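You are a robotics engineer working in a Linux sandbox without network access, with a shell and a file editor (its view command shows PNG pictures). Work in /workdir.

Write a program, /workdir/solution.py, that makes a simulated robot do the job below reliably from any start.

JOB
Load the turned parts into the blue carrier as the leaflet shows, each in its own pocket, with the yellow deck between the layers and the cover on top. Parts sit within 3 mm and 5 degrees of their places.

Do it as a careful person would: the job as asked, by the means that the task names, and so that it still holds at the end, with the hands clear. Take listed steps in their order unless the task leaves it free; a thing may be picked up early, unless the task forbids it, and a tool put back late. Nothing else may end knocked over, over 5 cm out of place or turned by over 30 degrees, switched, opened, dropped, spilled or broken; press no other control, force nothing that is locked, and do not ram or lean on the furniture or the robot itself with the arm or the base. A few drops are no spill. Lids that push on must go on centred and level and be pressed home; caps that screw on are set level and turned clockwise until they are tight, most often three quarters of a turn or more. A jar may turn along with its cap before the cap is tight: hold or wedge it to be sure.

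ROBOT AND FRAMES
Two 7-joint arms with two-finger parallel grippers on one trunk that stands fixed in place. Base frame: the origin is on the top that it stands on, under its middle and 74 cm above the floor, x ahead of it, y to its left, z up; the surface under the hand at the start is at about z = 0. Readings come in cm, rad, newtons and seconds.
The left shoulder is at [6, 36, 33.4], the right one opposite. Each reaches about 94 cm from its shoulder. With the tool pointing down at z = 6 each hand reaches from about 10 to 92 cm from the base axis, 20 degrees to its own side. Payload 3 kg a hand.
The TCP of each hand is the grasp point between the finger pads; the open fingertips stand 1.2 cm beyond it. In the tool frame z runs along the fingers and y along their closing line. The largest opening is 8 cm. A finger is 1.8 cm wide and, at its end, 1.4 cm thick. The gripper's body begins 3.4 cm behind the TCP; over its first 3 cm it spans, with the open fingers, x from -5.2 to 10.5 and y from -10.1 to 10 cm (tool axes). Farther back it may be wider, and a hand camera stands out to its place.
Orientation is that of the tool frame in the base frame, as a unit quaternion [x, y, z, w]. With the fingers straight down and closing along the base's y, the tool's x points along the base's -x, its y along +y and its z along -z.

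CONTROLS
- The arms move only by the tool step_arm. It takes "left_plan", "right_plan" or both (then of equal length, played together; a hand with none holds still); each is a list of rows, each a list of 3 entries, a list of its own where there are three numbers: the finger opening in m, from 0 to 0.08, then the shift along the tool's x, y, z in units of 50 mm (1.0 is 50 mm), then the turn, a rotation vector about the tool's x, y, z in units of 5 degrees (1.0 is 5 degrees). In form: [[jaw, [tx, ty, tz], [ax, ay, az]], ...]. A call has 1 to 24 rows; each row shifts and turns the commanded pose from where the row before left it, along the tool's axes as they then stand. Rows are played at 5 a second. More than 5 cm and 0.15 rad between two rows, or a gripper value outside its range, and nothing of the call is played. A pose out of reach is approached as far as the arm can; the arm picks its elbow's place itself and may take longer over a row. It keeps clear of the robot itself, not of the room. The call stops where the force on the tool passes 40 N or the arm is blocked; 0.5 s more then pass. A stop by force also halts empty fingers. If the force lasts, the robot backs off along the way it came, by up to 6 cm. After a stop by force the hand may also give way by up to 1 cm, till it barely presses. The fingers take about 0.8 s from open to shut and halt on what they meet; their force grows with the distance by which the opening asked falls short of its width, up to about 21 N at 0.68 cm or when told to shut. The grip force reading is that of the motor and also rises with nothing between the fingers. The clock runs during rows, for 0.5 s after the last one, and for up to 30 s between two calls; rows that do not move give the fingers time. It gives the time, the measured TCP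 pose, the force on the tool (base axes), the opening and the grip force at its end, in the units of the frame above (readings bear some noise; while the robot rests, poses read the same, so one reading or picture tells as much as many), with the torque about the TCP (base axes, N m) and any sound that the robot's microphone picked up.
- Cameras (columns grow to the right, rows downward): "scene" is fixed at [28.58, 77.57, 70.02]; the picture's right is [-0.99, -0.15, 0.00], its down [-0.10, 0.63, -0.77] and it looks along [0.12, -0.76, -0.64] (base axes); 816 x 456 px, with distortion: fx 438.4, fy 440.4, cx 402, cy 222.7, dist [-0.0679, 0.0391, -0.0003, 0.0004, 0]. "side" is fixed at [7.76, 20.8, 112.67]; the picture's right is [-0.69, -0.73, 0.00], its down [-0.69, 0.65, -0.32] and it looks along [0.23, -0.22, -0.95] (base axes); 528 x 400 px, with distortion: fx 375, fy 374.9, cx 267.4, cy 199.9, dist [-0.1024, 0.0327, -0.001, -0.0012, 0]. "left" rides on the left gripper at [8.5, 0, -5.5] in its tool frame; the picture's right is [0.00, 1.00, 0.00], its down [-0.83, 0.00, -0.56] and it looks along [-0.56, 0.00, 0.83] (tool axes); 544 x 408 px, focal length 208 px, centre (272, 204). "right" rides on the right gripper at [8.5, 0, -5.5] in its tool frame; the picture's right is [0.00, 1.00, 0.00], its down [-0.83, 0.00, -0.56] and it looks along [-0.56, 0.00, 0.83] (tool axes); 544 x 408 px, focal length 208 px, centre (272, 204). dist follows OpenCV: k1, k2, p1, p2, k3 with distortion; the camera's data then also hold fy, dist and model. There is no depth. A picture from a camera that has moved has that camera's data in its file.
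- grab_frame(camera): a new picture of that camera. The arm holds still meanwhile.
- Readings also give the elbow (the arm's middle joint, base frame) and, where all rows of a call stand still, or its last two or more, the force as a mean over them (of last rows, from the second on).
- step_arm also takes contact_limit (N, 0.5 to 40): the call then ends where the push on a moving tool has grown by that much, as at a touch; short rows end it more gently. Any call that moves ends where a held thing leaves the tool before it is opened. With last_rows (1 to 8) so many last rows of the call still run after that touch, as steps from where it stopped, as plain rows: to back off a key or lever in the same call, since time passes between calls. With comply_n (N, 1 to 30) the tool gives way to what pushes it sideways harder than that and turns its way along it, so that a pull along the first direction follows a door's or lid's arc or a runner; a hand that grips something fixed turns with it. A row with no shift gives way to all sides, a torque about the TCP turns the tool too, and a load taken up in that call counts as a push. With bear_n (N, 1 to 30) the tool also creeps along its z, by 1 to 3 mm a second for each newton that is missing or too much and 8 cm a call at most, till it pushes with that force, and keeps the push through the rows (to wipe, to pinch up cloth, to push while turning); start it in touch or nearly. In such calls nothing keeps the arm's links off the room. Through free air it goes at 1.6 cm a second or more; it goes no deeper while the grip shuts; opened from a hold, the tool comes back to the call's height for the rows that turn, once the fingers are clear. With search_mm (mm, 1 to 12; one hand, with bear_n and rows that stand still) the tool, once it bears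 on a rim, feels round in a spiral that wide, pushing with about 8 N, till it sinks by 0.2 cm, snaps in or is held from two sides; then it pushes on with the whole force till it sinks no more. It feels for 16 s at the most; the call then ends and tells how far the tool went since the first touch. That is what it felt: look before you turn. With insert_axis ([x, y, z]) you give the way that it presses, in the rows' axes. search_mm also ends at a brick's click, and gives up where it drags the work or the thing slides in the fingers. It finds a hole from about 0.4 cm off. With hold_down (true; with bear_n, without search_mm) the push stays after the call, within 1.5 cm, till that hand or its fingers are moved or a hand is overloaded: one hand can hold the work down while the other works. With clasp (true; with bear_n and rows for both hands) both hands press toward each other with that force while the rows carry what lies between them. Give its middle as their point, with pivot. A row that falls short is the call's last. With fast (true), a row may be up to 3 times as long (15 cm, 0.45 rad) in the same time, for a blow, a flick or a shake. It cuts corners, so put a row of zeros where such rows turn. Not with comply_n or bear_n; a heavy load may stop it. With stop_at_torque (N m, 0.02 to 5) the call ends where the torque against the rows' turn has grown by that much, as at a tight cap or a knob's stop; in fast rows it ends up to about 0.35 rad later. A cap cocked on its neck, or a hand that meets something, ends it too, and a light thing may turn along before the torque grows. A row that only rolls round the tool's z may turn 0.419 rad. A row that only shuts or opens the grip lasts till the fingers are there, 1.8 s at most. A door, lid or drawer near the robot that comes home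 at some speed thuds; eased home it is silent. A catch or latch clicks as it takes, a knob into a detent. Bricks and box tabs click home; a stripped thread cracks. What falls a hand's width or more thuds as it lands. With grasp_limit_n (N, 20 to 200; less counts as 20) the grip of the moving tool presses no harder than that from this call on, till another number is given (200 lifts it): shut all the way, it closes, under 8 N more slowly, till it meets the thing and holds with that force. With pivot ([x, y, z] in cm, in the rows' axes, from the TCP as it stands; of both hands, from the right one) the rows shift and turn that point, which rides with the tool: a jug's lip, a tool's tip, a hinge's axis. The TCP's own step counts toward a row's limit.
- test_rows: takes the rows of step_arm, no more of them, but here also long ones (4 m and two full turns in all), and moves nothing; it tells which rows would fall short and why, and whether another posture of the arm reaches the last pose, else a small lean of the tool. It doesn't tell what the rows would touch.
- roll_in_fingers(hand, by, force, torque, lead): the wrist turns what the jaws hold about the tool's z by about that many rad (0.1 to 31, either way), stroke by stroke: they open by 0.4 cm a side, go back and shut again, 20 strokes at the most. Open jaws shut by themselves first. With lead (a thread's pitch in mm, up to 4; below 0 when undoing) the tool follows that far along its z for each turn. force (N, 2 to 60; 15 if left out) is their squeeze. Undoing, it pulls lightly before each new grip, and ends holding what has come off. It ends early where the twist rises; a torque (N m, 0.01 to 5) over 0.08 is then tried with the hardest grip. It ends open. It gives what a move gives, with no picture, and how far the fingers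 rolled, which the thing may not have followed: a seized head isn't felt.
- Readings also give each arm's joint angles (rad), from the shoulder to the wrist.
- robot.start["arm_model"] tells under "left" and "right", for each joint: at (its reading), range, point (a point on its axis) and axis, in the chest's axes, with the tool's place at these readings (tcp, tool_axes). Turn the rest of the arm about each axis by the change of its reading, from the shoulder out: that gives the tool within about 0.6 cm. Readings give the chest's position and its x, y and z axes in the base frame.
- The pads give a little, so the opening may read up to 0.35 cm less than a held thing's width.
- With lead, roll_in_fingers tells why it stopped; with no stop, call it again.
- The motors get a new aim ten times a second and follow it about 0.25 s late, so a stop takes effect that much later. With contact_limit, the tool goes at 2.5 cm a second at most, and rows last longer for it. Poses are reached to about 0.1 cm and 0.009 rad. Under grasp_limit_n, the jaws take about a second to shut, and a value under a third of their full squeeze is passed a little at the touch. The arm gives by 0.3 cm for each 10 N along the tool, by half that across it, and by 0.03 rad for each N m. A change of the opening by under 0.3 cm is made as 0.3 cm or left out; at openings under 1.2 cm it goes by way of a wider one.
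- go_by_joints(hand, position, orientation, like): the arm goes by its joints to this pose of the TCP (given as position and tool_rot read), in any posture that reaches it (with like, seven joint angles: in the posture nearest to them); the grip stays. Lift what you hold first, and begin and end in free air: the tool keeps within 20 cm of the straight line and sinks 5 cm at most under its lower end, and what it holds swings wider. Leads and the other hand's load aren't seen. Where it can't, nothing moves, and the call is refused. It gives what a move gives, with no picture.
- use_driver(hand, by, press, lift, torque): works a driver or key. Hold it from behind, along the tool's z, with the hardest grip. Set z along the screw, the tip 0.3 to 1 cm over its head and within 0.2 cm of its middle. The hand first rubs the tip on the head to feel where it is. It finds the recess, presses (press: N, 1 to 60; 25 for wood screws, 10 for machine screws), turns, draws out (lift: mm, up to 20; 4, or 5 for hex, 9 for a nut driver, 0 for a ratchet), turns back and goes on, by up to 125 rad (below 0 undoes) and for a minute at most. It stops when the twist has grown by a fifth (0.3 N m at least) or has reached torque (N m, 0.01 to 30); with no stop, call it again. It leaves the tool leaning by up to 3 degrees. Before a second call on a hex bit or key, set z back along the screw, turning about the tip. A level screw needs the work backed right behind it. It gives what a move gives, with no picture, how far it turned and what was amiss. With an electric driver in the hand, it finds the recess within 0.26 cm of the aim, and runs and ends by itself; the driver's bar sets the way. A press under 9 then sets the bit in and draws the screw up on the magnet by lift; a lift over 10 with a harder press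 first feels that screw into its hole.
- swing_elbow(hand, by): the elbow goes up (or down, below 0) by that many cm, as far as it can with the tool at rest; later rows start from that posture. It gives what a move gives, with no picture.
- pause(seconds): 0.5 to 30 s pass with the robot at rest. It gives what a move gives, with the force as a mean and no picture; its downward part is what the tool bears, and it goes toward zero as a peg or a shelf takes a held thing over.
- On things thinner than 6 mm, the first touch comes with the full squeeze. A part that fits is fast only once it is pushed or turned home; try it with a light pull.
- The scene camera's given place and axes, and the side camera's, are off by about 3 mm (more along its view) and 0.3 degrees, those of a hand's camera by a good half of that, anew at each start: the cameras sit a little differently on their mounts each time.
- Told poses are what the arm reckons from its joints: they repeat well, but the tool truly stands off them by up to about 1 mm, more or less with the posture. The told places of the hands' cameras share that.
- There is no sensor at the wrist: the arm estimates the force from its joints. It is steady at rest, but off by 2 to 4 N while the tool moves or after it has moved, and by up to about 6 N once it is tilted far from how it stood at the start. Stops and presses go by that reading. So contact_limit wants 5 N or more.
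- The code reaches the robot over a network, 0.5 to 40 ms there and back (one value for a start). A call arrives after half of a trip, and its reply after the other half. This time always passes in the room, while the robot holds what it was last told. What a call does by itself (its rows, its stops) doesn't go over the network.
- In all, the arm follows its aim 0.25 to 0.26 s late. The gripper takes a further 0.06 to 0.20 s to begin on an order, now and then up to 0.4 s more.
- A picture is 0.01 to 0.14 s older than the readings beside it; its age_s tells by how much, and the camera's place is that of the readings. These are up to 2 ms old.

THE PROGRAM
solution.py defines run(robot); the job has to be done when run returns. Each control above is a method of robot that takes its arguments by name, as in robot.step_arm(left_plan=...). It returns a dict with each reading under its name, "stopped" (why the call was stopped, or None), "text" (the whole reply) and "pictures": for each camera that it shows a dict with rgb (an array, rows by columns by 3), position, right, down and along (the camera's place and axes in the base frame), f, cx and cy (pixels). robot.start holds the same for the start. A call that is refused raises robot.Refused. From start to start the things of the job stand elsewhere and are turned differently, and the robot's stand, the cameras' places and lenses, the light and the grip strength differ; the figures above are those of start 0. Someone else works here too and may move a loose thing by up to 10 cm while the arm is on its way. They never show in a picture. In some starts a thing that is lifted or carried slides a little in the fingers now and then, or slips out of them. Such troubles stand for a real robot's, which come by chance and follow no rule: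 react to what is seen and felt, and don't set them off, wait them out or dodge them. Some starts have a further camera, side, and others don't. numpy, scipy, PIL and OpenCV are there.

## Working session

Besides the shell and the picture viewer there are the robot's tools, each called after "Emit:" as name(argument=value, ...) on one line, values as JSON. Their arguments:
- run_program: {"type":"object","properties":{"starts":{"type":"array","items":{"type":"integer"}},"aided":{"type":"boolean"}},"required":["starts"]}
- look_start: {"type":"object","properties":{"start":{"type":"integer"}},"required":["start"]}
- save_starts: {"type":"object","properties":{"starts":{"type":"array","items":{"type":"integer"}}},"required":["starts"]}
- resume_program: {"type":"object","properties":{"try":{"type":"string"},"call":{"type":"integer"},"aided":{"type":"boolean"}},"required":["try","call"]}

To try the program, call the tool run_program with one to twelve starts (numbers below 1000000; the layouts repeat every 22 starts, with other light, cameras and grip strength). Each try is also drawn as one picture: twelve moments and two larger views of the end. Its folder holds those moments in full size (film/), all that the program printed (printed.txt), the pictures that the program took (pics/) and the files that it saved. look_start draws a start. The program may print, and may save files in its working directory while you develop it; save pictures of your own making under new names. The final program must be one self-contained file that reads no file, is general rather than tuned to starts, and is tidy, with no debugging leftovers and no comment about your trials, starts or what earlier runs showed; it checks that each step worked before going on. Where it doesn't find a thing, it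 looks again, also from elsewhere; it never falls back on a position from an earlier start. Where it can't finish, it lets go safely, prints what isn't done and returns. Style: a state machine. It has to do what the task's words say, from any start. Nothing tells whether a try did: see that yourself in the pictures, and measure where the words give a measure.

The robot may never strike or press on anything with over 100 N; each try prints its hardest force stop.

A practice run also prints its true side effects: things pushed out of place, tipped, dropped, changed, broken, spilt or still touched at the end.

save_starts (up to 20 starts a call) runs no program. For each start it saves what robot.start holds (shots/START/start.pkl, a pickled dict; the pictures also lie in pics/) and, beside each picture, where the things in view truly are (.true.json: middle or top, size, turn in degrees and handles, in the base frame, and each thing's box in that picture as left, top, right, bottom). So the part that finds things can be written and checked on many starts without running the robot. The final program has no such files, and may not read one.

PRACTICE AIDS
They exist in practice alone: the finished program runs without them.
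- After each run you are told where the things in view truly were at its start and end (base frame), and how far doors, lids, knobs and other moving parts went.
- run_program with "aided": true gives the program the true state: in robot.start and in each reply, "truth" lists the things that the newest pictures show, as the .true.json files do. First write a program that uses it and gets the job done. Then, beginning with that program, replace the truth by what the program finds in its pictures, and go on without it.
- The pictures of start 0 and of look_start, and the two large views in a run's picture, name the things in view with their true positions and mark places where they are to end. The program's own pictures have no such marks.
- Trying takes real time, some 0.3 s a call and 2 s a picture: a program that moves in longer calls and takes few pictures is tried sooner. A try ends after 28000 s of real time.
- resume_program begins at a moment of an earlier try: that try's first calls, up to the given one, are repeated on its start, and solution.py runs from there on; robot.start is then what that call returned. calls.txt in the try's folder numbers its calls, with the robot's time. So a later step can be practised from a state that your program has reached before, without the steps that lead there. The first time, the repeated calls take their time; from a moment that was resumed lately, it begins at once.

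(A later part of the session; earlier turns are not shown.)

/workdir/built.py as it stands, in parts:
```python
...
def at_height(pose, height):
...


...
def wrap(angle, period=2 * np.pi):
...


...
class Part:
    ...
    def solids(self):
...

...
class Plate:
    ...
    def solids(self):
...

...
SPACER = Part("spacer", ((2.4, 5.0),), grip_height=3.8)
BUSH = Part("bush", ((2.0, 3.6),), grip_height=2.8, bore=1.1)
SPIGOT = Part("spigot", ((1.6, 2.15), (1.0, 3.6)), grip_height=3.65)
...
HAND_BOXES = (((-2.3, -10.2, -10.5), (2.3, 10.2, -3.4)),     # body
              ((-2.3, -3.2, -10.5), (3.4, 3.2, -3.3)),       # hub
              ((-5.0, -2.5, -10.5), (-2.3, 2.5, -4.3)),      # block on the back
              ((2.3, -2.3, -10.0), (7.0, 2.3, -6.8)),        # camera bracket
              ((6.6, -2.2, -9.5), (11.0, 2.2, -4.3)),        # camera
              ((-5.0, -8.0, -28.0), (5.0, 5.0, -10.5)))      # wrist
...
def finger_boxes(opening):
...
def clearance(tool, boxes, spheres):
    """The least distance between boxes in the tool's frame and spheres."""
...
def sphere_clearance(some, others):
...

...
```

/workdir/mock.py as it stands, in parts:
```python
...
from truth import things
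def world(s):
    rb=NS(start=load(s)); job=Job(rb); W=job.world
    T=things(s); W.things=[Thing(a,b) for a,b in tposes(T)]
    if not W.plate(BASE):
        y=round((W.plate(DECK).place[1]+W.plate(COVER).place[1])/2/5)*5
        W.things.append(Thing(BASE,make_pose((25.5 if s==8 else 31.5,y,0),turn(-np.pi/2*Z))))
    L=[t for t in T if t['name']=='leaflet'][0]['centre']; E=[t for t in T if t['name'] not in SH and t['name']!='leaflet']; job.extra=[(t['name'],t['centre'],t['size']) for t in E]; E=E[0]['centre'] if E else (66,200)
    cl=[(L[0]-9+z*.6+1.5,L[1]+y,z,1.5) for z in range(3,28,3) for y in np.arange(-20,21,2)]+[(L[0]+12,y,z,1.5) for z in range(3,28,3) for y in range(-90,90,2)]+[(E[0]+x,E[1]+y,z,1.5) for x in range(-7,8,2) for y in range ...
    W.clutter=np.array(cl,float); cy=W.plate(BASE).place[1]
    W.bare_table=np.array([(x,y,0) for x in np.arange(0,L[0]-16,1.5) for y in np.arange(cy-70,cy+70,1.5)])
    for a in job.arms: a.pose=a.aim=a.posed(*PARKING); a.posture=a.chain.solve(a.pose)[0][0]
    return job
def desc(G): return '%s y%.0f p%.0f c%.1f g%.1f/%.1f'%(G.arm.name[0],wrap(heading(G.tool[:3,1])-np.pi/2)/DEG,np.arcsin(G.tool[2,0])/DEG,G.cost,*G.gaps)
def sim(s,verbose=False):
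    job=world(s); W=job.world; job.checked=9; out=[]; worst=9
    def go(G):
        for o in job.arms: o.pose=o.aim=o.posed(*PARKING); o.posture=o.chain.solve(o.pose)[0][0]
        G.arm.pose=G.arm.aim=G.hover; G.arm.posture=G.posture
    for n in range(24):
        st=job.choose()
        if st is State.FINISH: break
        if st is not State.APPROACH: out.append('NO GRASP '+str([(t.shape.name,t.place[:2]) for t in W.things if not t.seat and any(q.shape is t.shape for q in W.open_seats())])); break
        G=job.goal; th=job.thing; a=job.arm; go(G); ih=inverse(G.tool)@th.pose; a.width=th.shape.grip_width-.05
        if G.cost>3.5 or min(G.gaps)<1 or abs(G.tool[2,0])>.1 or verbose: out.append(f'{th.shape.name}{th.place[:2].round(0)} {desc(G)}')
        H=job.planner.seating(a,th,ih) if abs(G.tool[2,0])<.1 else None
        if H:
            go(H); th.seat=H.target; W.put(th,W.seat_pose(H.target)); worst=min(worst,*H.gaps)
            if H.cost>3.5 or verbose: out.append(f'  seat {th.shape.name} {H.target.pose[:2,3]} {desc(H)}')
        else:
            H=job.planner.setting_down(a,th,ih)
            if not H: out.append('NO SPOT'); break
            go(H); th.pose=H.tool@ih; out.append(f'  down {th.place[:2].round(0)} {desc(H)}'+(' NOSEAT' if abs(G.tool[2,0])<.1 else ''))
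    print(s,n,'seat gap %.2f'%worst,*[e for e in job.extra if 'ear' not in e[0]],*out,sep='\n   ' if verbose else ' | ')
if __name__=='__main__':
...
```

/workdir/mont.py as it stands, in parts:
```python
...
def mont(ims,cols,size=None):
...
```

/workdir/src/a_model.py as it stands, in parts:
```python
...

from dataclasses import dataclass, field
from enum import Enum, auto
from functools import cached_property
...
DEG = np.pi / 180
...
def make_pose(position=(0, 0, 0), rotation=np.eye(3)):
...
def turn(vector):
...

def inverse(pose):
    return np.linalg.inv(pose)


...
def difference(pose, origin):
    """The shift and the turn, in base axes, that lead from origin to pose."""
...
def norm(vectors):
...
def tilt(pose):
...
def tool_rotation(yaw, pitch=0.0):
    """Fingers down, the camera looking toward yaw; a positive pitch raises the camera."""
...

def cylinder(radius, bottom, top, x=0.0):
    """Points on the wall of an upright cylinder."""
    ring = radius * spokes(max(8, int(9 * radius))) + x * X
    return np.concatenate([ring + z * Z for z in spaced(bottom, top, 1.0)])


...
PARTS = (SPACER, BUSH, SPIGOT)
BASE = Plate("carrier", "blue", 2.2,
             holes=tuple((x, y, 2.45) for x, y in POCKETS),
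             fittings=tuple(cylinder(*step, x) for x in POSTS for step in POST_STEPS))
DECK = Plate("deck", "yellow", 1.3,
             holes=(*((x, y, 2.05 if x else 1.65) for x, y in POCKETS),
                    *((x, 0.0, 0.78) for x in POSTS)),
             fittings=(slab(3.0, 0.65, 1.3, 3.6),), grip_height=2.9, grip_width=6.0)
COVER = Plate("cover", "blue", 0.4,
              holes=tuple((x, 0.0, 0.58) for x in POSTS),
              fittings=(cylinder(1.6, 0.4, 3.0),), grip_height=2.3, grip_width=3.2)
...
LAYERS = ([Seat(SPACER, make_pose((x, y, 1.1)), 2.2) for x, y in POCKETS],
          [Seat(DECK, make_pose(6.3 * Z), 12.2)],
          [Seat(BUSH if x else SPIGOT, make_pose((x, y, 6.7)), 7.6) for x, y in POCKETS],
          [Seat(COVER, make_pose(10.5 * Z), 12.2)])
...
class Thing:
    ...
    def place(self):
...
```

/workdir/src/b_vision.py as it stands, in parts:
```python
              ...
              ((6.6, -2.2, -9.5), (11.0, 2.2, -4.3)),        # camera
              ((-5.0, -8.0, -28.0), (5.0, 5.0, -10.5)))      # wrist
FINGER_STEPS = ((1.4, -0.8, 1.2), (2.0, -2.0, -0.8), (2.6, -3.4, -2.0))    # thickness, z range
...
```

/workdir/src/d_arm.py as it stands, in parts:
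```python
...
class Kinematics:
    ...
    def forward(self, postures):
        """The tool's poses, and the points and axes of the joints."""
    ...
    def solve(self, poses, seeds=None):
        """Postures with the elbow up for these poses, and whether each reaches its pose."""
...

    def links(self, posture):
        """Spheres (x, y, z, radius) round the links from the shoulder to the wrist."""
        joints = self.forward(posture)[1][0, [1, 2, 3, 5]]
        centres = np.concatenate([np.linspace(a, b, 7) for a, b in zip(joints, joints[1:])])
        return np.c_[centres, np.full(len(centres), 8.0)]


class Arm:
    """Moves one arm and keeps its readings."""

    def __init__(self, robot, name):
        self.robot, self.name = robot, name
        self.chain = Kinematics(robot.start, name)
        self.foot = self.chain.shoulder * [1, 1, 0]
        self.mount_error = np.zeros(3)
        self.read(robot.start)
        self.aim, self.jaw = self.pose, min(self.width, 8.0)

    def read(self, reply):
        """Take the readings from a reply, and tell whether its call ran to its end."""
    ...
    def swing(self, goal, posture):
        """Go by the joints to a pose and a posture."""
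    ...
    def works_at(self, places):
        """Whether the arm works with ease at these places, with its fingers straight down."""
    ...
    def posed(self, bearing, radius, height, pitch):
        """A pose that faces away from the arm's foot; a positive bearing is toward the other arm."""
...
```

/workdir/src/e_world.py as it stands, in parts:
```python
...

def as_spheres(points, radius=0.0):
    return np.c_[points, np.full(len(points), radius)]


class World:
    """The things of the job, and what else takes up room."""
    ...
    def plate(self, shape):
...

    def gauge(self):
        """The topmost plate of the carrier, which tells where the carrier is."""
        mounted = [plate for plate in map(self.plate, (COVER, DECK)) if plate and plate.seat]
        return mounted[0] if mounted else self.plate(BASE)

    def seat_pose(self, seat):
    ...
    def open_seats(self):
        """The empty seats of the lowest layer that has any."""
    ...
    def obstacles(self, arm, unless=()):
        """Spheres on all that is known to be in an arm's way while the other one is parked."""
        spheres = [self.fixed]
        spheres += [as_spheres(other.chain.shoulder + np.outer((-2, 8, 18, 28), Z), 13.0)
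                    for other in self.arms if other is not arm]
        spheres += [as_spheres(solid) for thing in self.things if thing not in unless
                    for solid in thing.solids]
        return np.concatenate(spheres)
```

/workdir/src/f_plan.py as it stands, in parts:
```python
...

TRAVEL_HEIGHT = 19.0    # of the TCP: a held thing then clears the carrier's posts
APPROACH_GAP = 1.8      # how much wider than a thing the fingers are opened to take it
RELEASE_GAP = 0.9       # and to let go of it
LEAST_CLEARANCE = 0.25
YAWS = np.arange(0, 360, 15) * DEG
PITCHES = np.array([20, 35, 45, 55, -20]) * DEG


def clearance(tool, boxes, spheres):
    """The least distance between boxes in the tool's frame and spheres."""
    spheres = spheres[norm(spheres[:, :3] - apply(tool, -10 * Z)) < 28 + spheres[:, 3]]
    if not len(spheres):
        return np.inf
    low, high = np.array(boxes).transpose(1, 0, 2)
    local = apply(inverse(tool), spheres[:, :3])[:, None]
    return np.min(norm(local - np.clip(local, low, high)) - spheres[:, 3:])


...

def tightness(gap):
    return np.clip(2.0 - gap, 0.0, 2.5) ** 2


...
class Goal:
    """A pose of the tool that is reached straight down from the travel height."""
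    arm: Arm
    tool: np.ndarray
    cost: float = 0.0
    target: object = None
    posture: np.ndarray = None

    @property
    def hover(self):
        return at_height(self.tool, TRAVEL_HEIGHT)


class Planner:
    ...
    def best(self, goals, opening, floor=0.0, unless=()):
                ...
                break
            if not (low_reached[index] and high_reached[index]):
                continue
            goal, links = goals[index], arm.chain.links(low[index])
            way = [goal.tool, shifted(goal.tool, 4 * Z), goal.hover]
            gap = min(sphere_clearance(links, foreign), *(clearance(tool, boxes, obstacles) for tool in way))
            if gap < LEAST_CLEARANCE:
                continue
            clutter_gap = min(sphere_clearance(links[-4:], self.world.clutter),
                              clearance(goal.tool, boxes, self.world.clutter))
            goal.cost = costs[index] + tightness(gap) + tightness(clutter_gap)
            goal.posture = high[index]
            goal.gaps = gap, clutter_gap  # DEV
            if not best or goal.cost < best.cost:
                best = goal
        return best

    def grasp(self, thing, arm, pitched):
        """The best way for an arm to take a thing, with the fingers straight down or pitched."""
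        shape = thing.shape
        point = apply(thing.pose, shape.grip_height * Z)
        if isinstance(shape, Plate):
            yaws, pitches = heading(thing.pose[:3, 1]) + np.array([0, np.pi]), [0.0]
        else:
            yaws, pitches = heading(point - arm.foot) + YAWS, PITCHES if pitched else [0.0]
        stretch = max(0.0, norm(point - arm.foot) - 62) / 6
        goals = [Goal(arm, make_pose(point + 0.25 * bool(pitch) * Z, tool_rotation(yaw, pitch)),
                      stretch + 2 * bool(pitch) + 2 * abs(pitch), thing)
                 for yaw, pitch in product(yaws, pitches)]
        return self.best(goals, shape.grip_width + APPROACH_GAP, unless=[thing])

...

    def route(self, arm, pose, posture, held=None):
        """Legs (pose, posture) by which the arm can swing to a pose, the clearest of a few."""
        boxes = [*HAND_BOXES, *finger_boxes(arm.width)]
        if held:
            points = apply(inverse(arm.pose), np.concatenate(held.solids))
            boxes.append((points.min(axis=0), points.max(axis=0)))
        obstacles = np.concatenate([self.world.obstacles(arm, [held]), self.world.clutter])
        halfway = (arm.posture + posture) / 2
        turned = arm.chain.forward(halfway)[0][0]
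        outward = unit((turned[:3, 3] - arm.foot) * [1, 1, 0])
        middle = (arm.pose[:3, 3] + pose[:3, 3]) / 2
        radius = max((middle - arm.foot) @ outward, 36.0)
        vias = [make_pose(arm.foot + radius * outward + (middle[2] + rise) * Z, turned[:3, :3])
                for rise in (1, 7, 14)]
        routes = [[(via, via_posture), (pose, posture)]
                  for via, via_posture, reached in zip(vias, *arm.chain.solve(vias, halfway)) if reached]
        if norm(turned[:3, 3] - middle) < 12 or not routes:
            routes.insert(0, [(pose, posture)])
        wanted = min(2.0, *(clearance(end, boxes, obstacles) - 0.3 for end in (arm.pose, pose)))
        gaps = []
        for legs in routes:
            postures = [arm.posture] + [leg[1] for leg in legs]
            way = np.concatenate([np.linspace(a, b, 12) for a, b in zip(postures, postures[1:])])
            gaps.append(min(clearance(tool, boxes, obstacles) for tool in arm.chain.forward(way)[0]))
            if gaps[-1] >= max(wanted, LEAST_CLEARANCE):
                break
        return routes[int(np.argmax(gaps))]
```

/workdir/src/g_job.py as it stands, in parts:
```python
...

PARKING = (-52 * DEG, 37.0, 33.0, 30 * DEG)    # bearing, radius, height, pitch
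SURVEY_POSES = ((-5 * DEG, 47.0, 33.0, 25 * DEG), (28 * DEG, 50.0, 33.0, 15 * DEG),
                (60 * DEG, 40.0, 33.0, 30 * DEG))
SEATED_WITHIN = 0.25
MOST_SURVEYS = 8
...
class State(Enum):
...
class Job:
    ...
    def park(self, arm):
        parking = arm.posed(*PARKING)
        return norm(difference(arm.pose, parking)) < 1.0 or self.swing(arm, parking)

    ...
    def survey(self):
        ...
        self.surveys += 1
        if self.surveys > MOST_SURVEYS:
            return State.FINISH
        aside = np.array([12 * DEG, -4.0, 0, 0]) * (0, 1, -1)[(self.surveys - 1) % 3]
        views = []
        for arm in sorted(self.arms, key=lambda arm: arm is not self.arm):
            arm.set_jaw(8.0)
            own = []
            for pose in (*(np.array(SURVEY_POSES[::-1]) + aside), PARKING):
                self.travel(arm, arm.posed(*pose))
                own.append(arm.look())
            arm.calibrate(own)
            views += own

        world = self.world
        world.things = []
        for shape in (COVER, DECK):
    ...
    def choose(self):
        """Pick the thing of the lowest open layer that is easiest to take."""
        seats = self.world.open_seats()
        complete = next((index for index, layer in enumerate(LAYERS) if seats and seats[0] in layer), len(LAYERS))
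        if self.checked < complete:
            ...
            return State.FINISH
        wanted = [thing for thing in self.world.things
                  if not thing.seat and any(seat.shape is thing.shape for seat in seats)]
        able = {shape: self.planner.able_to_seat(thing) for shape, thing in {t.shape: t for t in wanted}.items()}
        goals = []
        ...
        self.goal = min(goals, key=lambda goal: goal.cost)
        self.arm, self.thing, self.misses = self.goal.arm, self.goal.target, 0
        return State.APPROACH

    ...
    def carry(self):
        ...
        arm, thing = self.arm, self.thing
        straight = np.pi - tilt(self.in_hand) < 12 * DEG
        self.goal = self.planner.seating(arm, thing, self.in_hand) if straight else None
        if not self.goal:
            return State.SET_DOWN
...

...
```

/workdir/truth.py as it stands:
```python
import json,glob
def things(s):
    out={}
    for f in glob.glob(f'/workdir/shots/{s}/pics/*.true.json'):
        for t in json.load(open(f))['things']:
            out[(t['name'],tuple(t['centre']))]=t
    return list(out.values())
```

```bash
cd /workdir && python - <<'E'
import re
def sub(f,a,b,n=1):
    s=open(f).read(); assert s.count(a)>=1,(f,a); open(f,'w').write(s.replace(a,b) if n==0 else s.replace(a,b,n))
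open('ed.py','w').write('''def sub(f,a,b):
    f='/workdir/src/'+f
    s=open(f).read(); assert s.count(a)==1,(f,s.count(a),a); open(f,'w').write(s.replace(a,b))
def between(f,a,z,b):
    """replace from the start of a up to (not including) z"""
    f='/workdir/src/'+f
    s=open(f).read(); assert s.count(a)==1,(f,s.count(a),a); i=s.index(a); j=s.index(z,i+1) if z else len(s)
    open(f,'w').write(s[:i]+b+s[j:])
''')
from ed import *
sub('b_vision.py','''              ((-5.0, -8.0, -28.0), (5.0, 5.0, -10.5)))      # wrist''','''              ((-5.0, -8.0, -17.0), (5.0, 5.0, -10.5)),      # flange
              ((-4.7, -4.7, -29.0), (4.7, 4.7, -17.0)))      # wrist''')
between('d_arm.py','    def links(self','class Arm:','''    def links(self, posture):
        """Spheres (x, y, z, radius) round the links from the shoulder to the wrist."""
        _, (points,), (axes,) = self.forward(posture)
        shoulder, upper_arm, elbow, wrist = points[[1, 2, 3, 5]]
        lines = [(shoulder, upper_arm), (upper_arm, wrist), (elbow, wrist)]
        lines += [(points[joint] - 6 * axes[joint], points[joint] + 6 * axes[joint])
                  for joint in (1, 3, 5)]
        return as_spheres(np.concatenate([np.linspace(*line, 7) for line in lines]), 6.7)


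''')
sub('e_world.py','''def as_spheres(points, radius=0.0):
    return np.c_[points, np.full(len(points), radius)]


''','')
sub('a_model.py','''def cylinder(''','''def as_spheres(points, radius=0.0):
    return np.c_[points, np.full(len(points), radius)]


def cylinder(''')
sub('e_world.py','''        spheres += [as_spheres(other.chain.shoulder + np.outer((-2, 8, 18, 28), Z), 13.0)
                    for other in self.arms if other is not arm]
''','''        spheres += [other.parked_links for other in self.arms if other is not arm]
''')
sub('d_arm.py','''        self.mount_error = np.zeros(3)
''','''        self.parking = self.posed(-65 * DEG, 42.0, 33.0, 15 * DEG)
        self.parked_links = self.chain.links(self.chain.solve(self.parking)[0])
        self.mount_error = np.zeros(3)
''')
between('f_plan.py','TRAVEL_HEIGHT = ','def clearance','''TRAVEL_HEIGHT = 19.0    # of the TCP: a held thing then clears the carrier's posts
APPROACH_GAP = 1.8      # how much wider than a thing the fingers are opened to take it
RELEASE_GAP = 0.9       # and to let go of it
LEAST_CLEARANCE = 0.25
REGRASP_COST = 8.0
YAWS = np.arange(0, 360, 15) * DEG
PITCHES = np.array([0, 12, 24, -15, 35, -25, 45, 55]) * DEG


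''')
between('f_plan.py','    def grasp(self','    def route(','''    def grasp(self, arm, thing, pitch):
        """The best way for an arm to take a thing with the hand at this pitch."""
        angles = (0, np.pi) if isinstance(thing.shape, Plate) else YAWS
        stretch = max(0.0, norm(thing.place - arm.foot) - 62) / 6
        goals = [Goal(arm, thing.pose @ spin(angle) @ hold(thing.shape, pitch), stretch, thing)
                 for angle in angles]
        return self.best(goals, thing.shape.grip_width + APPROACH_GAP, unless=[thing])

    def next_grasp(self, things, arm_at_work):
        """The best of all grasps of these things, counting what it takes to seat them."""
        best = None
        for pitch, arm, shape in product(PITCHES, self.world.arms, {thing.shape for thing in things}):
            awkwardness = 1.0 * (arm is not arm_at_work) + 1.0 * bool(pitch) + 4 * abs(pitch)
            if best and best.cost < awkwardness + 1.0:
                continue
            goals = [self.grasp(arm, thing, pitch) for thing in things if thing.shape is shape]
            goal = min(filter(None, goals), key=lambda goal: goal.cost, default=None)
            if goal:
                seating = self.seating(arm, goal.target, inverse(hold(shape, pitch)))
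                goal.cost += awkwardness + REGRASP_COST * (not seating)
                if not best or goal.cost < best.cost:
                    best = goal
        return best

    def seating(self, arm, thing, in_hand):
        """The best open seat for a held thing, and the tool's pose there."""
        if tilt(in_hand) < 150 * DEG:
            return None
        shape, gauge = thing.shape, self.world.gauge()
        other = next(other for other in self.world.arms if other is not arm)
        angles = (0, np.pi) if isinstance(shape, Plate) else np.arange(0, 360, 7.5) * DEG
        goals = []
        for seat, angle in product(self.world.open_seats(), angles):
            if seat.shape is shape:
                tool = self.world.seat_pose(seat) @ spin(angle) @ inverse(in_hand)
                behind_fingers = (gauge.place - tool[:3, 3]) @ tool[:3, 0] < -2
                goals.append(Goal(arm, tool, 0.4 * behind_fingers + 2.5 * other.works_at(tool[:3, 3]), seat))
        return self.best(goals, shape.grip_width + RELEASE_GAP, gauge.place[2] + gauge.shape.thickness, [thing])

    def setting_down(self, arm, thing, in_hand):
        """A pose for standing a held part on the table, where an arm can take it on to its seat."""
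        spots = self.world.bare_table[arm.works_at(self.world.bare_table)]
        others = np.concatenate([self.world.obstacles(arm, [thing]), self.world.clutter])
        others = others[others[:, 2] < 4]
        room = np.min(cdist(spots[:, :2], others[:, :2]) - others[:, 3], axis=1)
        shared = np.all([taker.works_at(spots) for taker in self.world.arms], axis=0)
        costs = np.maximum(12 - room, 0) / 2 + norm(spots - thing.place) / 20 - shared
        spots = spots[[index for index in np.argsort(costs) if room[index] > 5]]
        while len(spots):
            standing = make_pose(spots[0])
            goals = [Goal(arm, standing @ spin(angle) @ inverse(in_hand)) for angle in YAWS]
            goal = self.best(goals, arm.width + APPROACH_GAP, unless=[thing])
            onward = goal and self.next_grasp([Thing(thing.shape, standing)], arm)
            if onward and onward.cost < REGRASP_COST:
                return goal
            spots = spots[norm(spots - spots[0]) > 8]
        return None

''')
sub('f_plan.py','''def tightness(gap):''','''def hold(shape, pitch):
    """The tool's pose in the frame of a thing that it grips along the thing's x."""
    return make_pose((shape.grip_height + 0.4 * abs(pitch)) * Z, tool_rotation(np.pi / 2, pitch))


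def tightness(gap):''')
sub('f_plan.py','links[-4:]','links')
sub('a_model.py','''def inverse(pose):''','''def spin(angle):
    return make_pose(rotation=turn(angle * Z))


def inverse(pose):''')
between('g_job.py','        able = {shape','        self.arm, self.thing, self.misses','''        self.goal = self.planner.next_grasp(wanted, self.arm)
        if not self.goal:
            return State.SURVEY
''')
sub('g_job.py','''        straight = np.pi - tilt(self.in_hand) < 12 * DEG
        self.goal = self.planner.seating(arm, thing, self.in_hand) if straight else None
''','''        self.goal = self.planner.seating(arm, thing, self.in_hand)
''')
between('g_job.py','PARKING = ','SEATED_WITHIN','''SURVEY_POSES = np.array([(60 * DEG, 40.0, 33.0, 30 * DEG),      # bearing, radius, height, pitch
                         (28 * DEG, 50.0, 33.0, 15 * DEG),
                         (-5 * DEG, 47.0, 33.0, 25 * DEG),
                         (-52 * DEG, 37.0, 33.0, 30 * DEG)])
''')
sub('g_job.py','(*(np.array(SURVEY_POSES[::-1]) + aside), PARKING)','SURVEY_POSES + aside')
sub('g_job.py','''        parking = arm.posed(*PARKING)
        return norm(difference(arm.pose, parking)) < 1.0 or self.swing(arm, parking)''','''        return norm(difference(arm.pose, arm.parking)) < 1.0 or self.swing(arm, arm.parking)''')
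s=open('mock.py').read().replace('a.posed(*PARKING)','a.parking').replace('o.posed(*PARKING)','o.parking').replace(" if abs(G.tool[2,0])<.1 else None","")
s=s.replace("a.width=th.shape.grip_width-.05\n        if G.cost>3.5 or min(G.gaps)<1 or abs(G.tool[2,0])>.1 or verbose: out.append(f'{th.shape.name}{th.place[:2].round(0)} {desc(G)}')","a.width=th.shape.grip_width-.05\n        if min(G.gaps)<.7 or abs(G.tool[2,0])>.45 or verbose or (isinstance(th.shape,Plate) and abs(G.tool[2,0])>.1): out.append(f'{th.shape.name}{th.place[:2].round(0)} {desc(G)}')\n        th.pose=G.hover@ih; npit+=abs(G.tool[2,0])>.1")
s=s.replace("worst=9\n","worst=9; npit=0; t0=time.time()\n").replace("if H.cost>3.5 or verbose","if min(H.gaps)<.6 or verbose").replace("'seat gap %.2f'%worst","'gap %.2f pitched %d %.0fs'%(worst,npit,time.time()-t0)")
open('mock.py','w').write(s)
E
(python mock.py 0 1 2 3 4 5 6 7 8 9 10 > tmp/m1.txt &  python mock.py 11 12 13 14 15 16 17 18 19 20 21 > tmp/m2.txt; wait); cat tmp/m1.txt tmp/m2.txt
```

```text
0 | 15 | gap 0.59 pitched 3 10s |   seat spacer [ 7.2 -4. ] l y60 p24 c2.6 g0.6/36.1 | bush[ 16. -47.] r y-38 p45 c13.5 g3.0/42.1 |   down [ 30. -60.] r y15 p45 c0.1 g11.6/34.9
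1 | 15 | gap 0.73 pitched 4 11s | spacer[19. 44.] l y32 p45 c14.5 g1.6/30.2 |   down [28. 62.] l y-0 p45 c0.1 g4.3/14.0 | bush[ 23. -37.] l y170 p-25 c7.2 g0.6/30.7
2 | 16 | gap 0.51 pitched 7 14s |   seat spacer [ 7.2 -4. ] r y60 p24 c6.2 g0.6/32.7 | bush[ 14. -49.] r y-50 p45 c13.5 g3.6/39.4 |   down [ 22. -66.] r y-15 p45 c0.1 g12.4/35.8 |   seat bush [ 7.2 -4. ] r y30 p24 c6.5 g0.5/35.9 | spigot[ 16. -22.] l y129 p45 c14.8 g0.9/43.5 |   down [22.  6.] l y15 p45 c0.5 g2.4/27.9 | cover[ 50. -41.] r y-1 p12 c3.0 g4.5/7.8
3 | 15 | gap 0.56 pitched 6 13s |   seat spacer [0. 4.] l y142 p-25 c4.7 g0.6/15.9 | spacer[ 18. -47.] r y-78 p45 c14.3 g2.3/37.9 |   down [ 14. -70.] r y-120 p45 c0.1 g10.0/52.2
4 | 15 | gap 0.76 pitched 5 13s | spacer[ 25. -45.] r y-53 p35 c13.4 g2.3/37.0 |   down [ 30. -60.] r y-90 p35 c0.1 g10.1/40.8 | bush[ 24. -31.] l y-153 p-0 c5.4 g0.4/34.7
5 | 15 | gap 0.46 pitched 6 13s | spacer[11. -2.] r y171 p-0 c3.0 g0.5/44.8 |   seat spacer [7.2 4. ] l y-22 p24 c5.1 g0.5/19.3 | bush[ 17. -49.] r y-53 p45 c14.0 g5.7/37.3 |   down [ 28. -62.] r y-90 p45 c0.1 g25.4/40.6
6 | 15 | gap 0.55 pitched 6 14s |   seat spacer [-7.2 -4. ] r y52 p-25 c2.5 g0.6/31.7 | spacer[12. 54.] l y70 p35 c13.5 g5.6/50.2 |   down [15. 69.] l y30 p35 c0.1 g22.7/50.6
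7 | 15 | gap 0.74 pitched 5 11s | spacer[ 21. -33.] r y11 p45 c14.4 g3.8/37.7 |   down [ 40. -34.] r y-45 p45 c0.1 g2.7/24.9
8 | 13 | gap 0.32 pitched 8 30s |   seat spacer [7.2 4. ] r y-135 p-25 c5.3 g0.6/16.7 |   seat spacer [-7.2 -4. ] r y157 p24 c6.3 g0.5/34.7 | spacer[ 17. -48.] r y-39 p45 c13.4 g3.1/30.4 |   down [26. 22.] r y-15 p45 c0.4 g5.4/16.0 |   seat spacer [ 7.2 -4. ] l y52 p24 c3.5 g0.3/33.9 | NO GRASP [('bush', array([ 21.8, -32.9]))]
9 | 5 | gap 0.54 pitched 2 7s |   seat spacer [7.2 4. ] r y-142 p-25 c2.9 g0.5/16.8 | NO GRASP [('spacer', array([ 22.7, -41. ]))]
10 | 15 | gap 0.46 pitched 4 10s |   seat spacer [7.2 4. ] l y-22 p24 c5.0 g0.5/19.4 | bush[ 18. -42.] r y-19 p55 c14.2 g3.8/29.7 |   down [ 33. -58.] r y15 p55 c0.1 g7.2/20.9
11 | 15 | gap 0.44 pitched 6 13s |   seat spacer [ 7.2 -4. ] l y97 p12 c3.7 g0.4/32.4 | bush[ 16. -23.] l y17 p24 c7.2 g0.3/39.0 | spigot[  8. -55.] r y-88 p35 c13.5 g5.9/52.2 |   down [  9. -70.] r y-135 p35 c0.1 g21.4/52.2 | cover[ 50. -34.] r y-6 p12 c2.1 g1.7/7.3
12 | 14 | gap 0.56 pitched 4 8s | spacer[ 24. -42.] l y-149 p-25 c9.0 g0.3/35.1 |   seat spacer [-7.2  4. ] l y142 p-25 c4.9 g0.6/16.0
13 | 15 | gap 0.68 pitched 5 13s | spacer[17. 45.] l y37 p45 c13.5 g3.0/37.6 |   down [36. 52.] l y75 p45 c0.1 g2.6/33.3 | spigot[20. 10.] r y3 p-0 c2.8 g0.3/39.5
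14 | 14 | gap 0.74 pitched 3 11s | bush[18. -0.] r y-7 p-0 c2.9 g0.5/39.7
15 | 15 | gap 0.72 pitched 3 9s | spigot[ 20. -44.] r y-30 p45 c13.4 g4.2/34.4 |   down [ 36. -53.] r y-75 p45 c0.1 g13.2/32.5
16 | 15 | gap 0.76 pitched 2 9s | spigot[ 23. -38.] l y174 p-25 c8.5 g0.3/28.0 | bush[ 11. -53.] r y-69 p35 c13.7 g4.1/49.8 |   down [ 12. -70.] r y-30 p35 c0.1 g23.7/52.2
17 | 16 | gap 0.51 pitched 8 15s |   seat spacer [ 7.2 -4. ] r y60 p24 c6.2 g0.6/32.0 | spigot[21. -7.] l y-7 p-0 c4.2 g0.4/37.0 | bush[ 15. -51.] r y-60 p45 c14.0 g2.2/39.1 |   down [ 22. -66.] r y-15 p45 c0.1 g14.7/33.9 |   seat bush [ 7.2 -4. ] r y30 p24 c6.5 g0.5/35.2 | spigot[ 14. -45.] r y-45 p55 c14.1 g2.5/34.5 |   down [ 28. -62.] r y-0 p55 c0.1 g8.6/24.3 | cover[ 49. -36.] r y4 p12 c2.1 g1.6/6.9
18 | 15 | gap 0.51 pitched 8 9s | spacer[22. 41.] l y53 p45 c13.4 g2.3/31.0 |   down [28. -6.] l y15 p45 c0.3 g2.0/25.4 | deck[50. 43.] l y0 p12 c3.0 g10.1/7.7 |   seat bush [-7.2 -4. ] l y-30 p24 c6.6 g0.5/35.8
19 | 16 | gap 0.56 pitched 6 15s |   seat spacer [-7.2  4. ] r y142 p-25 c4.7 g0.6/16.3 | spacer[20. 33.] l y5 p45 c14.5 g2.4/27.6 |   down [40. 40.] l y60 p45 c0.1 g8.0/4.8 | bush[ 10. -50.] r y-79 p45 c14.3 g3.3/51.7 |   down [ 12. -70.] r y-135 p45 c0.1 g24.3/53.3
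20 | 15 | gap 0.56 pitched 5 13s |   seat spacer [-7.2  4. ] r y142 p-25 c4.8 g0.6/16.7 | spacer[ 11. -47.] r y-67 p55 c14.3 g1.9/44.4 |   down [ 18. -68.] r y-15 p55 c0.1 g9.9/39.4
21 | 16 | gap 0.51 pitched 9 13s | spacer[ 25. -31.] l y-178 p-0 c3.2 g0.7/37.9 | spacer[11. 48.] l y59 p55 c14.2 g2.8/43.3 |   down [16. 68.] l y15 p55 c0.1 g10.7/40.5 | deck[50. 38.] l y-4 p12 c1.9 g6.4/8.6 |   seat bush [-7.2 -4. ] l y-30 p24 c6.4 g0.5/36.8 | spigot[30. 40.] l y67 p35 c12.6 g1.7/29.7 |   down [39. 46.] l y90 p35 c0.1 g8.2/26.7
```

```bash
cd /workdir && cat > maps.py <<'E'
from mock import *
ims=[]
for s in map(int,sys.argv[1:]):
    job=world(s); im=np.full((330,600,3),255,np.uint8); P=lambda p:(int(300-p[1]*3.8),int(290-p[0]*3.8))
    for sp in job.world.fixed: cv2.circle(im,P(sp),int(sp[3]*3.8),(180,180,180),1)
    for t in job.world.things:
        if isinstance(t.shape,Plate): cv2.polylines(im,[cv2.convexHull(np.array([P(p) for p in t.solids[0]]))],True,(255,0,0),1)
        else: cv2.circle(im,P(t.place),int(t.shape.radius*3.8),{SPACER:(0,0,0),BUSH:(0,0,255),SPIGOT:(0,160,0)}[t.shape],-1)
    cv2.putText(im,str(s),(5,25),0,.9,(0,0,0),2); ims.append(im)
cv2.imwrite('tmp/m.png',mont(ims,2))
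E
python maps.py 8 9 2 11
```

```text
(no output)
```

View /workdir/tmp/m.png

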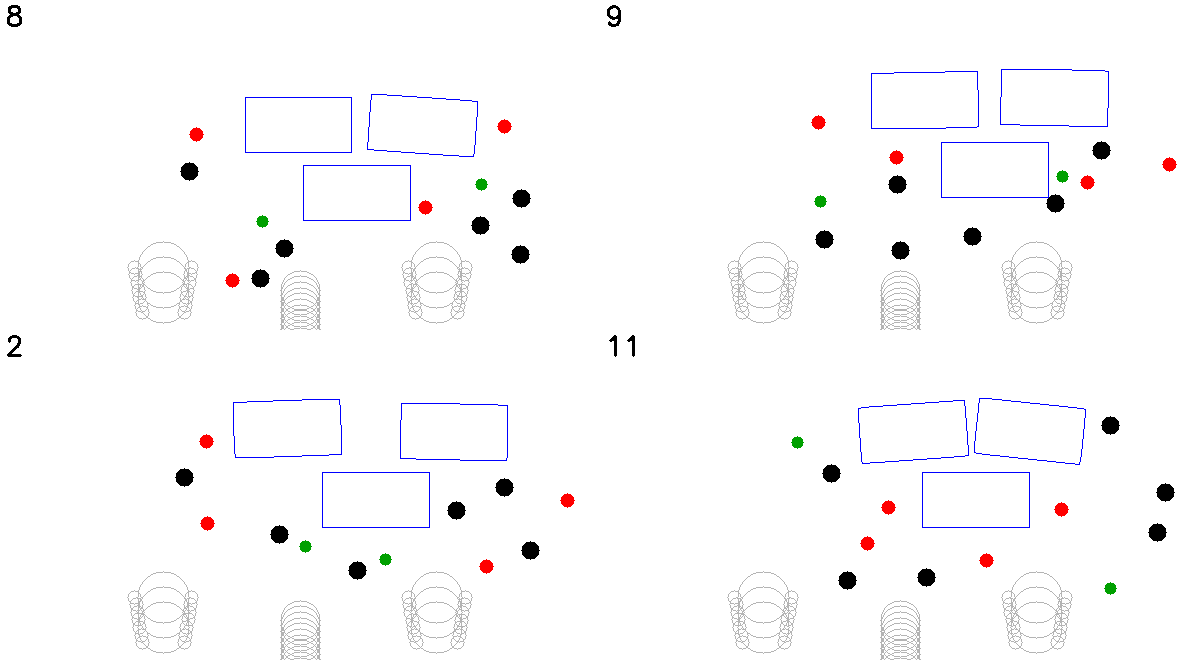

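```bash
cd /workdir && python - <<'E'
from truth import things
for s in range(22):
    T=things(s); print(s,[(t['name'][:6],t['centre'][:2]) for t in T if t['name'] in('leaflet','ear defenders','blue carrier base')],end=' ')
E
```

```text
0 [('ear de', [66.0, 44.0]), ('leafle', [69.5, -1.5])] 1 [('leafle', [68.8, 8.2]), ('ear de', [66.0, 64.0])] 2 [('leafle', [69.9, -17.0]), ('ear de', [66.0, 34.0])] 3 [('ear de', [66.0, 34.0]), ('leafle', [69.9, -23.1])] 4 [('leafle', [70.9, -4.4]), ('ear de', [66.0, 44.0])] 5 [('leafle', [69.7, -15.8]), ('ear de', [66.0, 44.0])] 6 [('leafle', [70.8, 8.3]), ('blue c', [31.5, 10.0])] 7 [('leafle', [69.9, 13.2]), ('blue c', [31.5, 10.0])] 8 [('leafle', [63.8, -19.2]), ('ear de', [61.0, 39.0])] 9 [('ear de', [66.0, 34.0]), ('leafle', [70.9, -12.3])] 10 [('leafle', [69.8, -16.8]), ('ear de', [66.0, 44.0])] 11 [('leafle', [69.8, -13.3]), ('blue c', [31.5, -20.0])] 12 [('leafle', [70.0, 15.2]), ('blue c', [31.5, 10.0])] 13 [('leafle', [71.5, 12.5]), ('blue c', [31.5, 10.0])] 14 [('leafle', [70.3, 2.8]), ('blue c', [31.5, 10.0])] 15 [('leafle', [70.7, -13.2]), ('ear de', [66.0, 44.0])] 16 [('ear de', [66.0, 44.0]), ('leafle', [69.4, -7.2])] 17 [('ear de', [66.0, 34.0]), ('leafle', [69.0, -19.2])] 18 [('leafle', [69.8, 20.4]), ('blue c', [31.5, 20.0])] 19 [('ear de', [66.0, 44.0]), ('leafle', [70.4, -6.9])] 20 [('ear de', [66.0, 44.0]), ('leafle', [70.8, -15.4])] 21 [('leafle', [71.0, 15.9]), ('blue c', [31.5, 20.0])] 
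```

```bash
cd /workdir && python - <<'E'
from ed import *
sub('a_model.py','from dataclasses import dataclass, field\n','from copy import copy\nfrom dataclasses import dataclass\n')
sub('f_plan.py','''    def seating(self''','''    def hemmed_in(self):
        """The loose parts of the upper layer that are hard to get at once the deck is on."""
        later = copy(self.world)
        later.things = [later.plate(BASE), *(Thing(seat.shape, later.seat_pose(seat), seat)
                                             for seat in LAYERS[0] + LAYERS[1])]
        parts = self.world.loose((BUSH, SPIGOT))
        grasps = [Planner(later).next_grasp([part]) for part in parts]
        return [part for part, grasp in zip(parts, grasps) if not grasp or grasp.gap < 0.6]

    def seating(self''')
sub('f_plan.py','def next_grasp(self, things, arm_at_work):','def next_grasp(self, things, idle_arm=None):')
sub('f_plan.py','1.0 * (arm is not arm_at_work)','1.0 * (arm is idle_arm)')
sub('f_plan.py','standing)], arm)','standing)])')
sub('f_plan.py','''    posture: np.ndarray = None
''','''    posture: np.ndarray = None
    gap: float = np.inf
''')
sub('f_plan.py','''            goal.posture = high[index]
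''','''            goal.posture, goal.gap = high[index], gap
''')
sub('f_plan.py','''    return np.clip(2.0 - gap, 0.0, 2.5) ** 2''','''    return max(0.0, 3 / max(gap, LEAST_CLEARANCE) - 1.2)''')
sub('f_plan.py','''        other = next(other for other in self.world.arms if other is not arm)
''','''        other = self.world.other(arm)
''')
sub('e_world.py','''    def gauge(self):''','''    def other(self, arm):
        return self.arms[arm is self.arms[0]]

    def loose(self, shapes):
        return [thing for thing in self.things if thing.shape in shapes and not thing.seat]

    def gauge(self):''')
sub('e_world.py','''        spheres = [self.fixed]
        spheres += [other.parked_links for other in self.arms if other is not arm]
''','''        spheres = [self.fixed, self.other(arm).parked_links]
''')
between('g_job.py','        wanted = [thing for','        if not self.goal:\n            return State.SURVEY','''        wanted = self.world.loose([seat.shape for seat in seats])
        early = self.planner.hemmed_in() if seats[0].shape is DECK else []
        neighbours = [part for part in self.world.loose(PARTS)
                      if any(norm(part.place - thing.place) < 16 for thing in wanted)]
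        goals = (self.planner.next_grasp(things, self.world.other(self.arm))
                 for things in (early, wanted, neighbours))
        self.goal = next(filter(None, goals), None)
''')
s=open('mock.py').read()
s=s.replace("y=round((W.plate(DECK).place[1]+W.plate(COVER).place[1])/2/5)*5","y=[t for t in T if 'ear' in t['name']][0]['centre'][1]-54")
s=s.replace("def world(s):\n","def world(s):\n    seed=s; s=s%22\n").replace("    return job\n","""    rng=np.random.default_rng(seed)
    for th in (W.loose(PARTS) if seed>=22 else []):
        for _ in range(30):
            p=th.place+rng.uniform(3,10)*spin(rng.uniform(0,7))[:3,0]; O=W.obstacles(job.arm,[th]); O=np.r_[O,W.clutter]; O=O[O[:,2]<4]
            if (norm(O[:,:2]-p[:2])-O[:,3]).min()>th.shape.radius+1.5 and p[0]>2: th.pose=make_pose(p); break
    return job
""")
s=s.replace("    print(s,n,","    if s>=22 and not verbose: out=[o for o in out if 'NO ' in o]\n    print(s,n,")
open('mock.py','w').write(s)
E
(python mock.py 0 1 2 3 4 5 6 7 8 9 10 $(seq 22 32) > tmp/m1.txt &  python mock.py 11 12 13 14 15 16 17 18 19 20 21 $(seq 33 43) > tmp/m2.txt; wait); cat tmp/m1.txt tmp/m2.txt | sed 's/ c[0-9.]* g/ g/g; s#/[0-9.]*##g; s/|   down [^|]*//g'
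```

```text
0 | 15 | gap 0.56 pitched 3 12s |   seat spacer [ 7.2 -4. ] l y-45 p-25 g0.6 | bush[ 16. -47.] r y-38 p45 g3.0 
1 | 7 | gap 0.76 pitched 2 23s | spacer[19. 44.] l y32 p45 g1.6 | bush[ 23. -37.] r y-10 p45 g5.3 | NO SPOT
2 | 16 | gap 0.51 pitched 7 16s |   seat spacer [ 7.2 -4. ] r y60 p24 g0.6 | bush[ 14. -49.] r y-50 p45 g3.6 |   seat bush [ 7.2 -4. ] r y30 p24 g0.5 | spigot[ 16. -22.] l y129 p45 g0.9 | cover[ 50. -41.] r y-1 p12 g4.5
3 | 15 | gap 0.56 pitched 7 16s |   seat spacer [ 7.2 -4. ] l y-45 p-25 g0.6 | spacer[ 18. -47.] r y-78 p45 g2.3 | cover[ 49. -35.] r y-179 p12 g2.7
4 | 7 | gap 0.76 pitched 3 21s | spacer[ 25. -45.] r y-53 p35 g2.3 | NO SPOT
5 | 6 | gap 0.56 pitched 3 26s |   seat spacer [7.2 4. ] r y-135 p-25 g0.6 | spigot[ 21. -27.] l y176 p-15 g0.5 | NO SPOT
6 | 15 | gap 0.56 pitched 6 17s |   seat spacer [-7.2 -4. ] r y38 p-25 g0.6 | spacer[12. 54.] l y70 p35 g5.6 
7 | 15 | gap 0.74 pitched 5 15s | spacer[ 21. -33.] r y11 p45 g3.8 
8 | 14 | gap 0.68 pitched 9 38s | spacer[ 17. -48.] r y-39 p45 g3.1 | NO GRASP [('bush', array([ 21.8, -32.9]))]
9 | 15 | gap 0.51 pitched 6 13s |   seat spacer [7.2 4. ] r y-142 p-25 g0.5 | spacer[ 23. -41.] r y-51 p45 g1.1 |   seat spacer [ 7.2 -4. ] r y60 p24 g0.6 |   seat bush [ 7.2 -4. ] r y30 p24 g0.5 | cover[ 51. -41.] r y-1 p12 g4.9
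10 | 15 | gap 0.56 pitched 4 15s |   seat spacer [7.2 4. ] l y-135 p-25 g0.6 | bush[ 18. -42.] r y-19 p55 g3.8 
22 | 15 | gap 0.56 pitched 6 20s
23 | 16 | gap 0.56 pitched 6 18s
24 | 6 | gap 0.44 pitched 5 26s | NO SPOT
25 | 16 | gap 0.59 pitched 8 20s
26 | 6 | gap 0.65 pitched 3 37s | NO SPOT
27 | 6 | gap 0.68 pitched 4 38s | NO SPOT
28 | 16 | gap 0.56 pitched 6 21s
29 | 8 | gap 0.76 pitched 4 32s | NO SPOT
30 | 18 | gap 0.56 pitched 11 48s
31 | 15 | gap 0.51 pitched 7 17s
32 | 15 | gap 0.68 pitched 3 18s
11 | 6 | gap 0.59 pitched 3 24s |   seat spacer [ 7.2 -4. ] r y60 p24 g0.6 | bush[ 16. -23.] l y122 p45 g1.1 | NO SPOT
12 | 15 | gap 0.68 pitched 4 11s | spacer[ 24. -42.] r y-29 p35 g5.6 
13 | 15 | gap 0.68 pitched 6 20s | spacer[17. 45.] l y37 p45 g3.0 
14 | 14 | gap 0.74 pitched 4 16s
15 | 15 | gap 0.72 pitched 3 12s | spigot[ 20. -44.] r y-30 p45 g4.2 
16 | 16 | gap 0.76 pitched 2 13s | bush[ 11. -53.] r y-69 p35 g4.1 | spigot[ 23. -38.] r y-6 p45 g4.5 
17 | 16 | gap 0.51 pitched 8 19s |   seat spacer [ 7.2 -4. ] r y60 p24 g0.6 | bush[ 15. -51.] r y-75 p45 g2.9 |   seat bush [ 7.2 -4. ] r y30 p24 g0.5 | spigot[ 14. -45.] r y-45 p55 g2.5 | cover[ 49. -36.] r y4 p12 g1.6
18 | 15 | gap 0.51 pitched 8 10s | spacer[22. 41.] l y53 p45 g2.3 | deck[50. 43.] l y0 p12 g10.1 |   seat bush [-7.2 -4. ] l y-30 p24 g0.5
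19 | 16 | gap 0.56 pitched 6 21s |   seat spacer [-7.2  4. ] r y142 p-25 g0.6 | spacer[20. 33.] l y5 p45 g2.4 | bush[ 10. -50.] r y-79 p45 g3.3 
20 | 15 | gap 0.76 pitched 5 15s | spacer[ 11. -47.] r y-67 p55 g1.9 
21 | 16 | gap 0.51 pitched 9 16s | spacer[ 25. -31.] l y-178 p-0 g0.7 | spacer[11. 48.] l y59 p55 g2.8 | deck[50. 38.] l y-4 p12 g6.4 |   seat bush [-7.2 -4. ] l y-30 p24 g0.5 | spigot[30. 40.] l y67 p45 g2.4 
33 | 6 | gap 0.56 pitched 3 19s | NO SPOT
34 | 14 | gap 0.59 pitched 3 13s
35 | 15 | gap 0.68 pitched 5 19s
36 | 6 | gap 0.57 pitched 3 19s | NO SPOT
37 | 14 | gap 0.76 pitched 4 17s
38 | 6 | gap 0.76 pitched 2 32s | NO SPOT
39 | 16 | gap 0.51 pitched 10 20s
40 | 14 | gap 0.51 pitched 9 15s
41 | 15 | gap 1.22 pitched 3 18s
42 | 15 | gap 0.76 pitched 3 15s
43 | 16 | gap 0.51 pitched 8 17s
```

```bash
cd /workdir && cat > dbg.py <<'E'
from mock import *
job=world(8); W=job.world
th=min(W.things,key=lambda t:norm(t.place[:2]-[21.8,-32.9]))
W.things=[W.plate(BASE),th]+[Thing(s.shape,W.seat_pose(s),s) for s in LAYERS[0]]
boxes=[*HAND_BOXES,*finger_boxes(5.8)]
for arm in job.arms:
  O=W.obstacles(arm,[th]); O=O[O[:,2]+O[:,3]>.2]; F=O[norm(O[:,:2]-arm.foot[:2])>13]
  for p in (0,-15,-25,24,35,45,55):
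    T=[make_pose(th.place)@spin(a-np.pi/2)@hold(BUSH,p*DEG) for a in YAWS]
    lo,r1=arm.chain.solve(T); hi,r2=arm.chain.solve([at_height(t,19) for t in T],lo)
    print(arm.name,p,' '.join('%d:%s%.1f/%.1f/%.1f'%(wrap(a)/DEG,'' if r2[i] else 'H!',clearance(T[i],boxes,O),clearance(at_height(T[i],19),boxes,O),sphere_clearance(arm.chain.links(lo[i]),F)) for i,a in enumerate(YAWS) if r1[i] and clearance(T[i],boxes,O)>-1))
E
python dbg.py
```

```text
left 0 -180:-0.8/-1.3/-0.6
left -15 119:-0.6/-1.3/-3.7 135:0.0/-0.6/-3.2 150:0.0/0.5/-2.7 165:0.0/1.6/-2.1 -180:0.0/2.0/-1.6 -165:0.0/1.8/-1.1 -149:0.0/1.0/-0.6 -135:0.0/-0.5/0.1 -120:0.0/-2.4/0.9 -104:0.0/-4.1/1.6
left -25 119:-0.1/-0.1/-3.1 135:0.0/1.2/-2.1 150:0.0/2.4/-1.2 165:0.0/3.4/-0.6 -180:0.0/3.8/-0.1 -165:0.0/3.6/0.1 -149:0.0/2.9/0.2 -135:0.0/1.4/0.2 -120:0.0/-0.4/0.5 -104:0.0/-2.3/1.2 -90:-0.8/-3.8/2.8
left 24 0:0.0/-2.4/-0.3 15:0.0/-2.6/-0.1 29:0.0/-2.6/0.1 45:0.0/-1.6/0.2 75:H!0.0/-0.5/4.8 90:-0.8/-1.9/4.1 -59:-0.2/-1.4/-3.3 -45:0.0/-1.0/-2.4 -29:0.0/-2.2/-1.5 -14:0.0/-2.7/-0.8
left 35 0:0.0/-0.9/2.8 15:0.0/-1.1/2.7 29:0.0/-1.2/2.3 45:0.0/-0.8/1.6 75:0.0/1.0/1.2 90:-0.5/-0.5/1.2 -14:0.0/-1.3/2.5
left 45 0:0.0/-0.0/4.9 15:0.0/-0.2/4.3 29:0.0/-0.4/4.2 45:0.0/-0.1/4.5 90:-0.1/-0.1/-2.3 -14:0.0/-0.4/5.9
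left 55 0:0.0/1.4/5.1 15:0.0/1.2/4.1 29:0.0/0.8/3.6 45:0.0/0.7/4.0
right 0 
right -15 
right -25 
right 24 
right 35 
right 45 0:0.0/4.1/5.8 15:0.0/4.3/5.4 29:0.0/3.9/5.3 45:0.0/4.0/5.2 59:H!0.0/4.5/5.1 -45:H!0.3/3.3/8.4 -29:H!0.0/4.2/7.3 -14:0.0/3.9/6.5
right 55 0:0.0/6.1/6.0 15:0.0/5.6/5.3 29:0.0/5.2/4.8 45:0.0/5.2/4.5 59:0.0/5.0/4.4 75:H!0.0/2.6/4.5 90:H!0.0/0.3/4.8 -75:H!-0.5/-0.5/12.2 -59:H!0.9/1.4/11.0 -45:0.3/4.0/9.7 -29:0.1/5.4/8.3 -14:0.0/5.7/7.1
```

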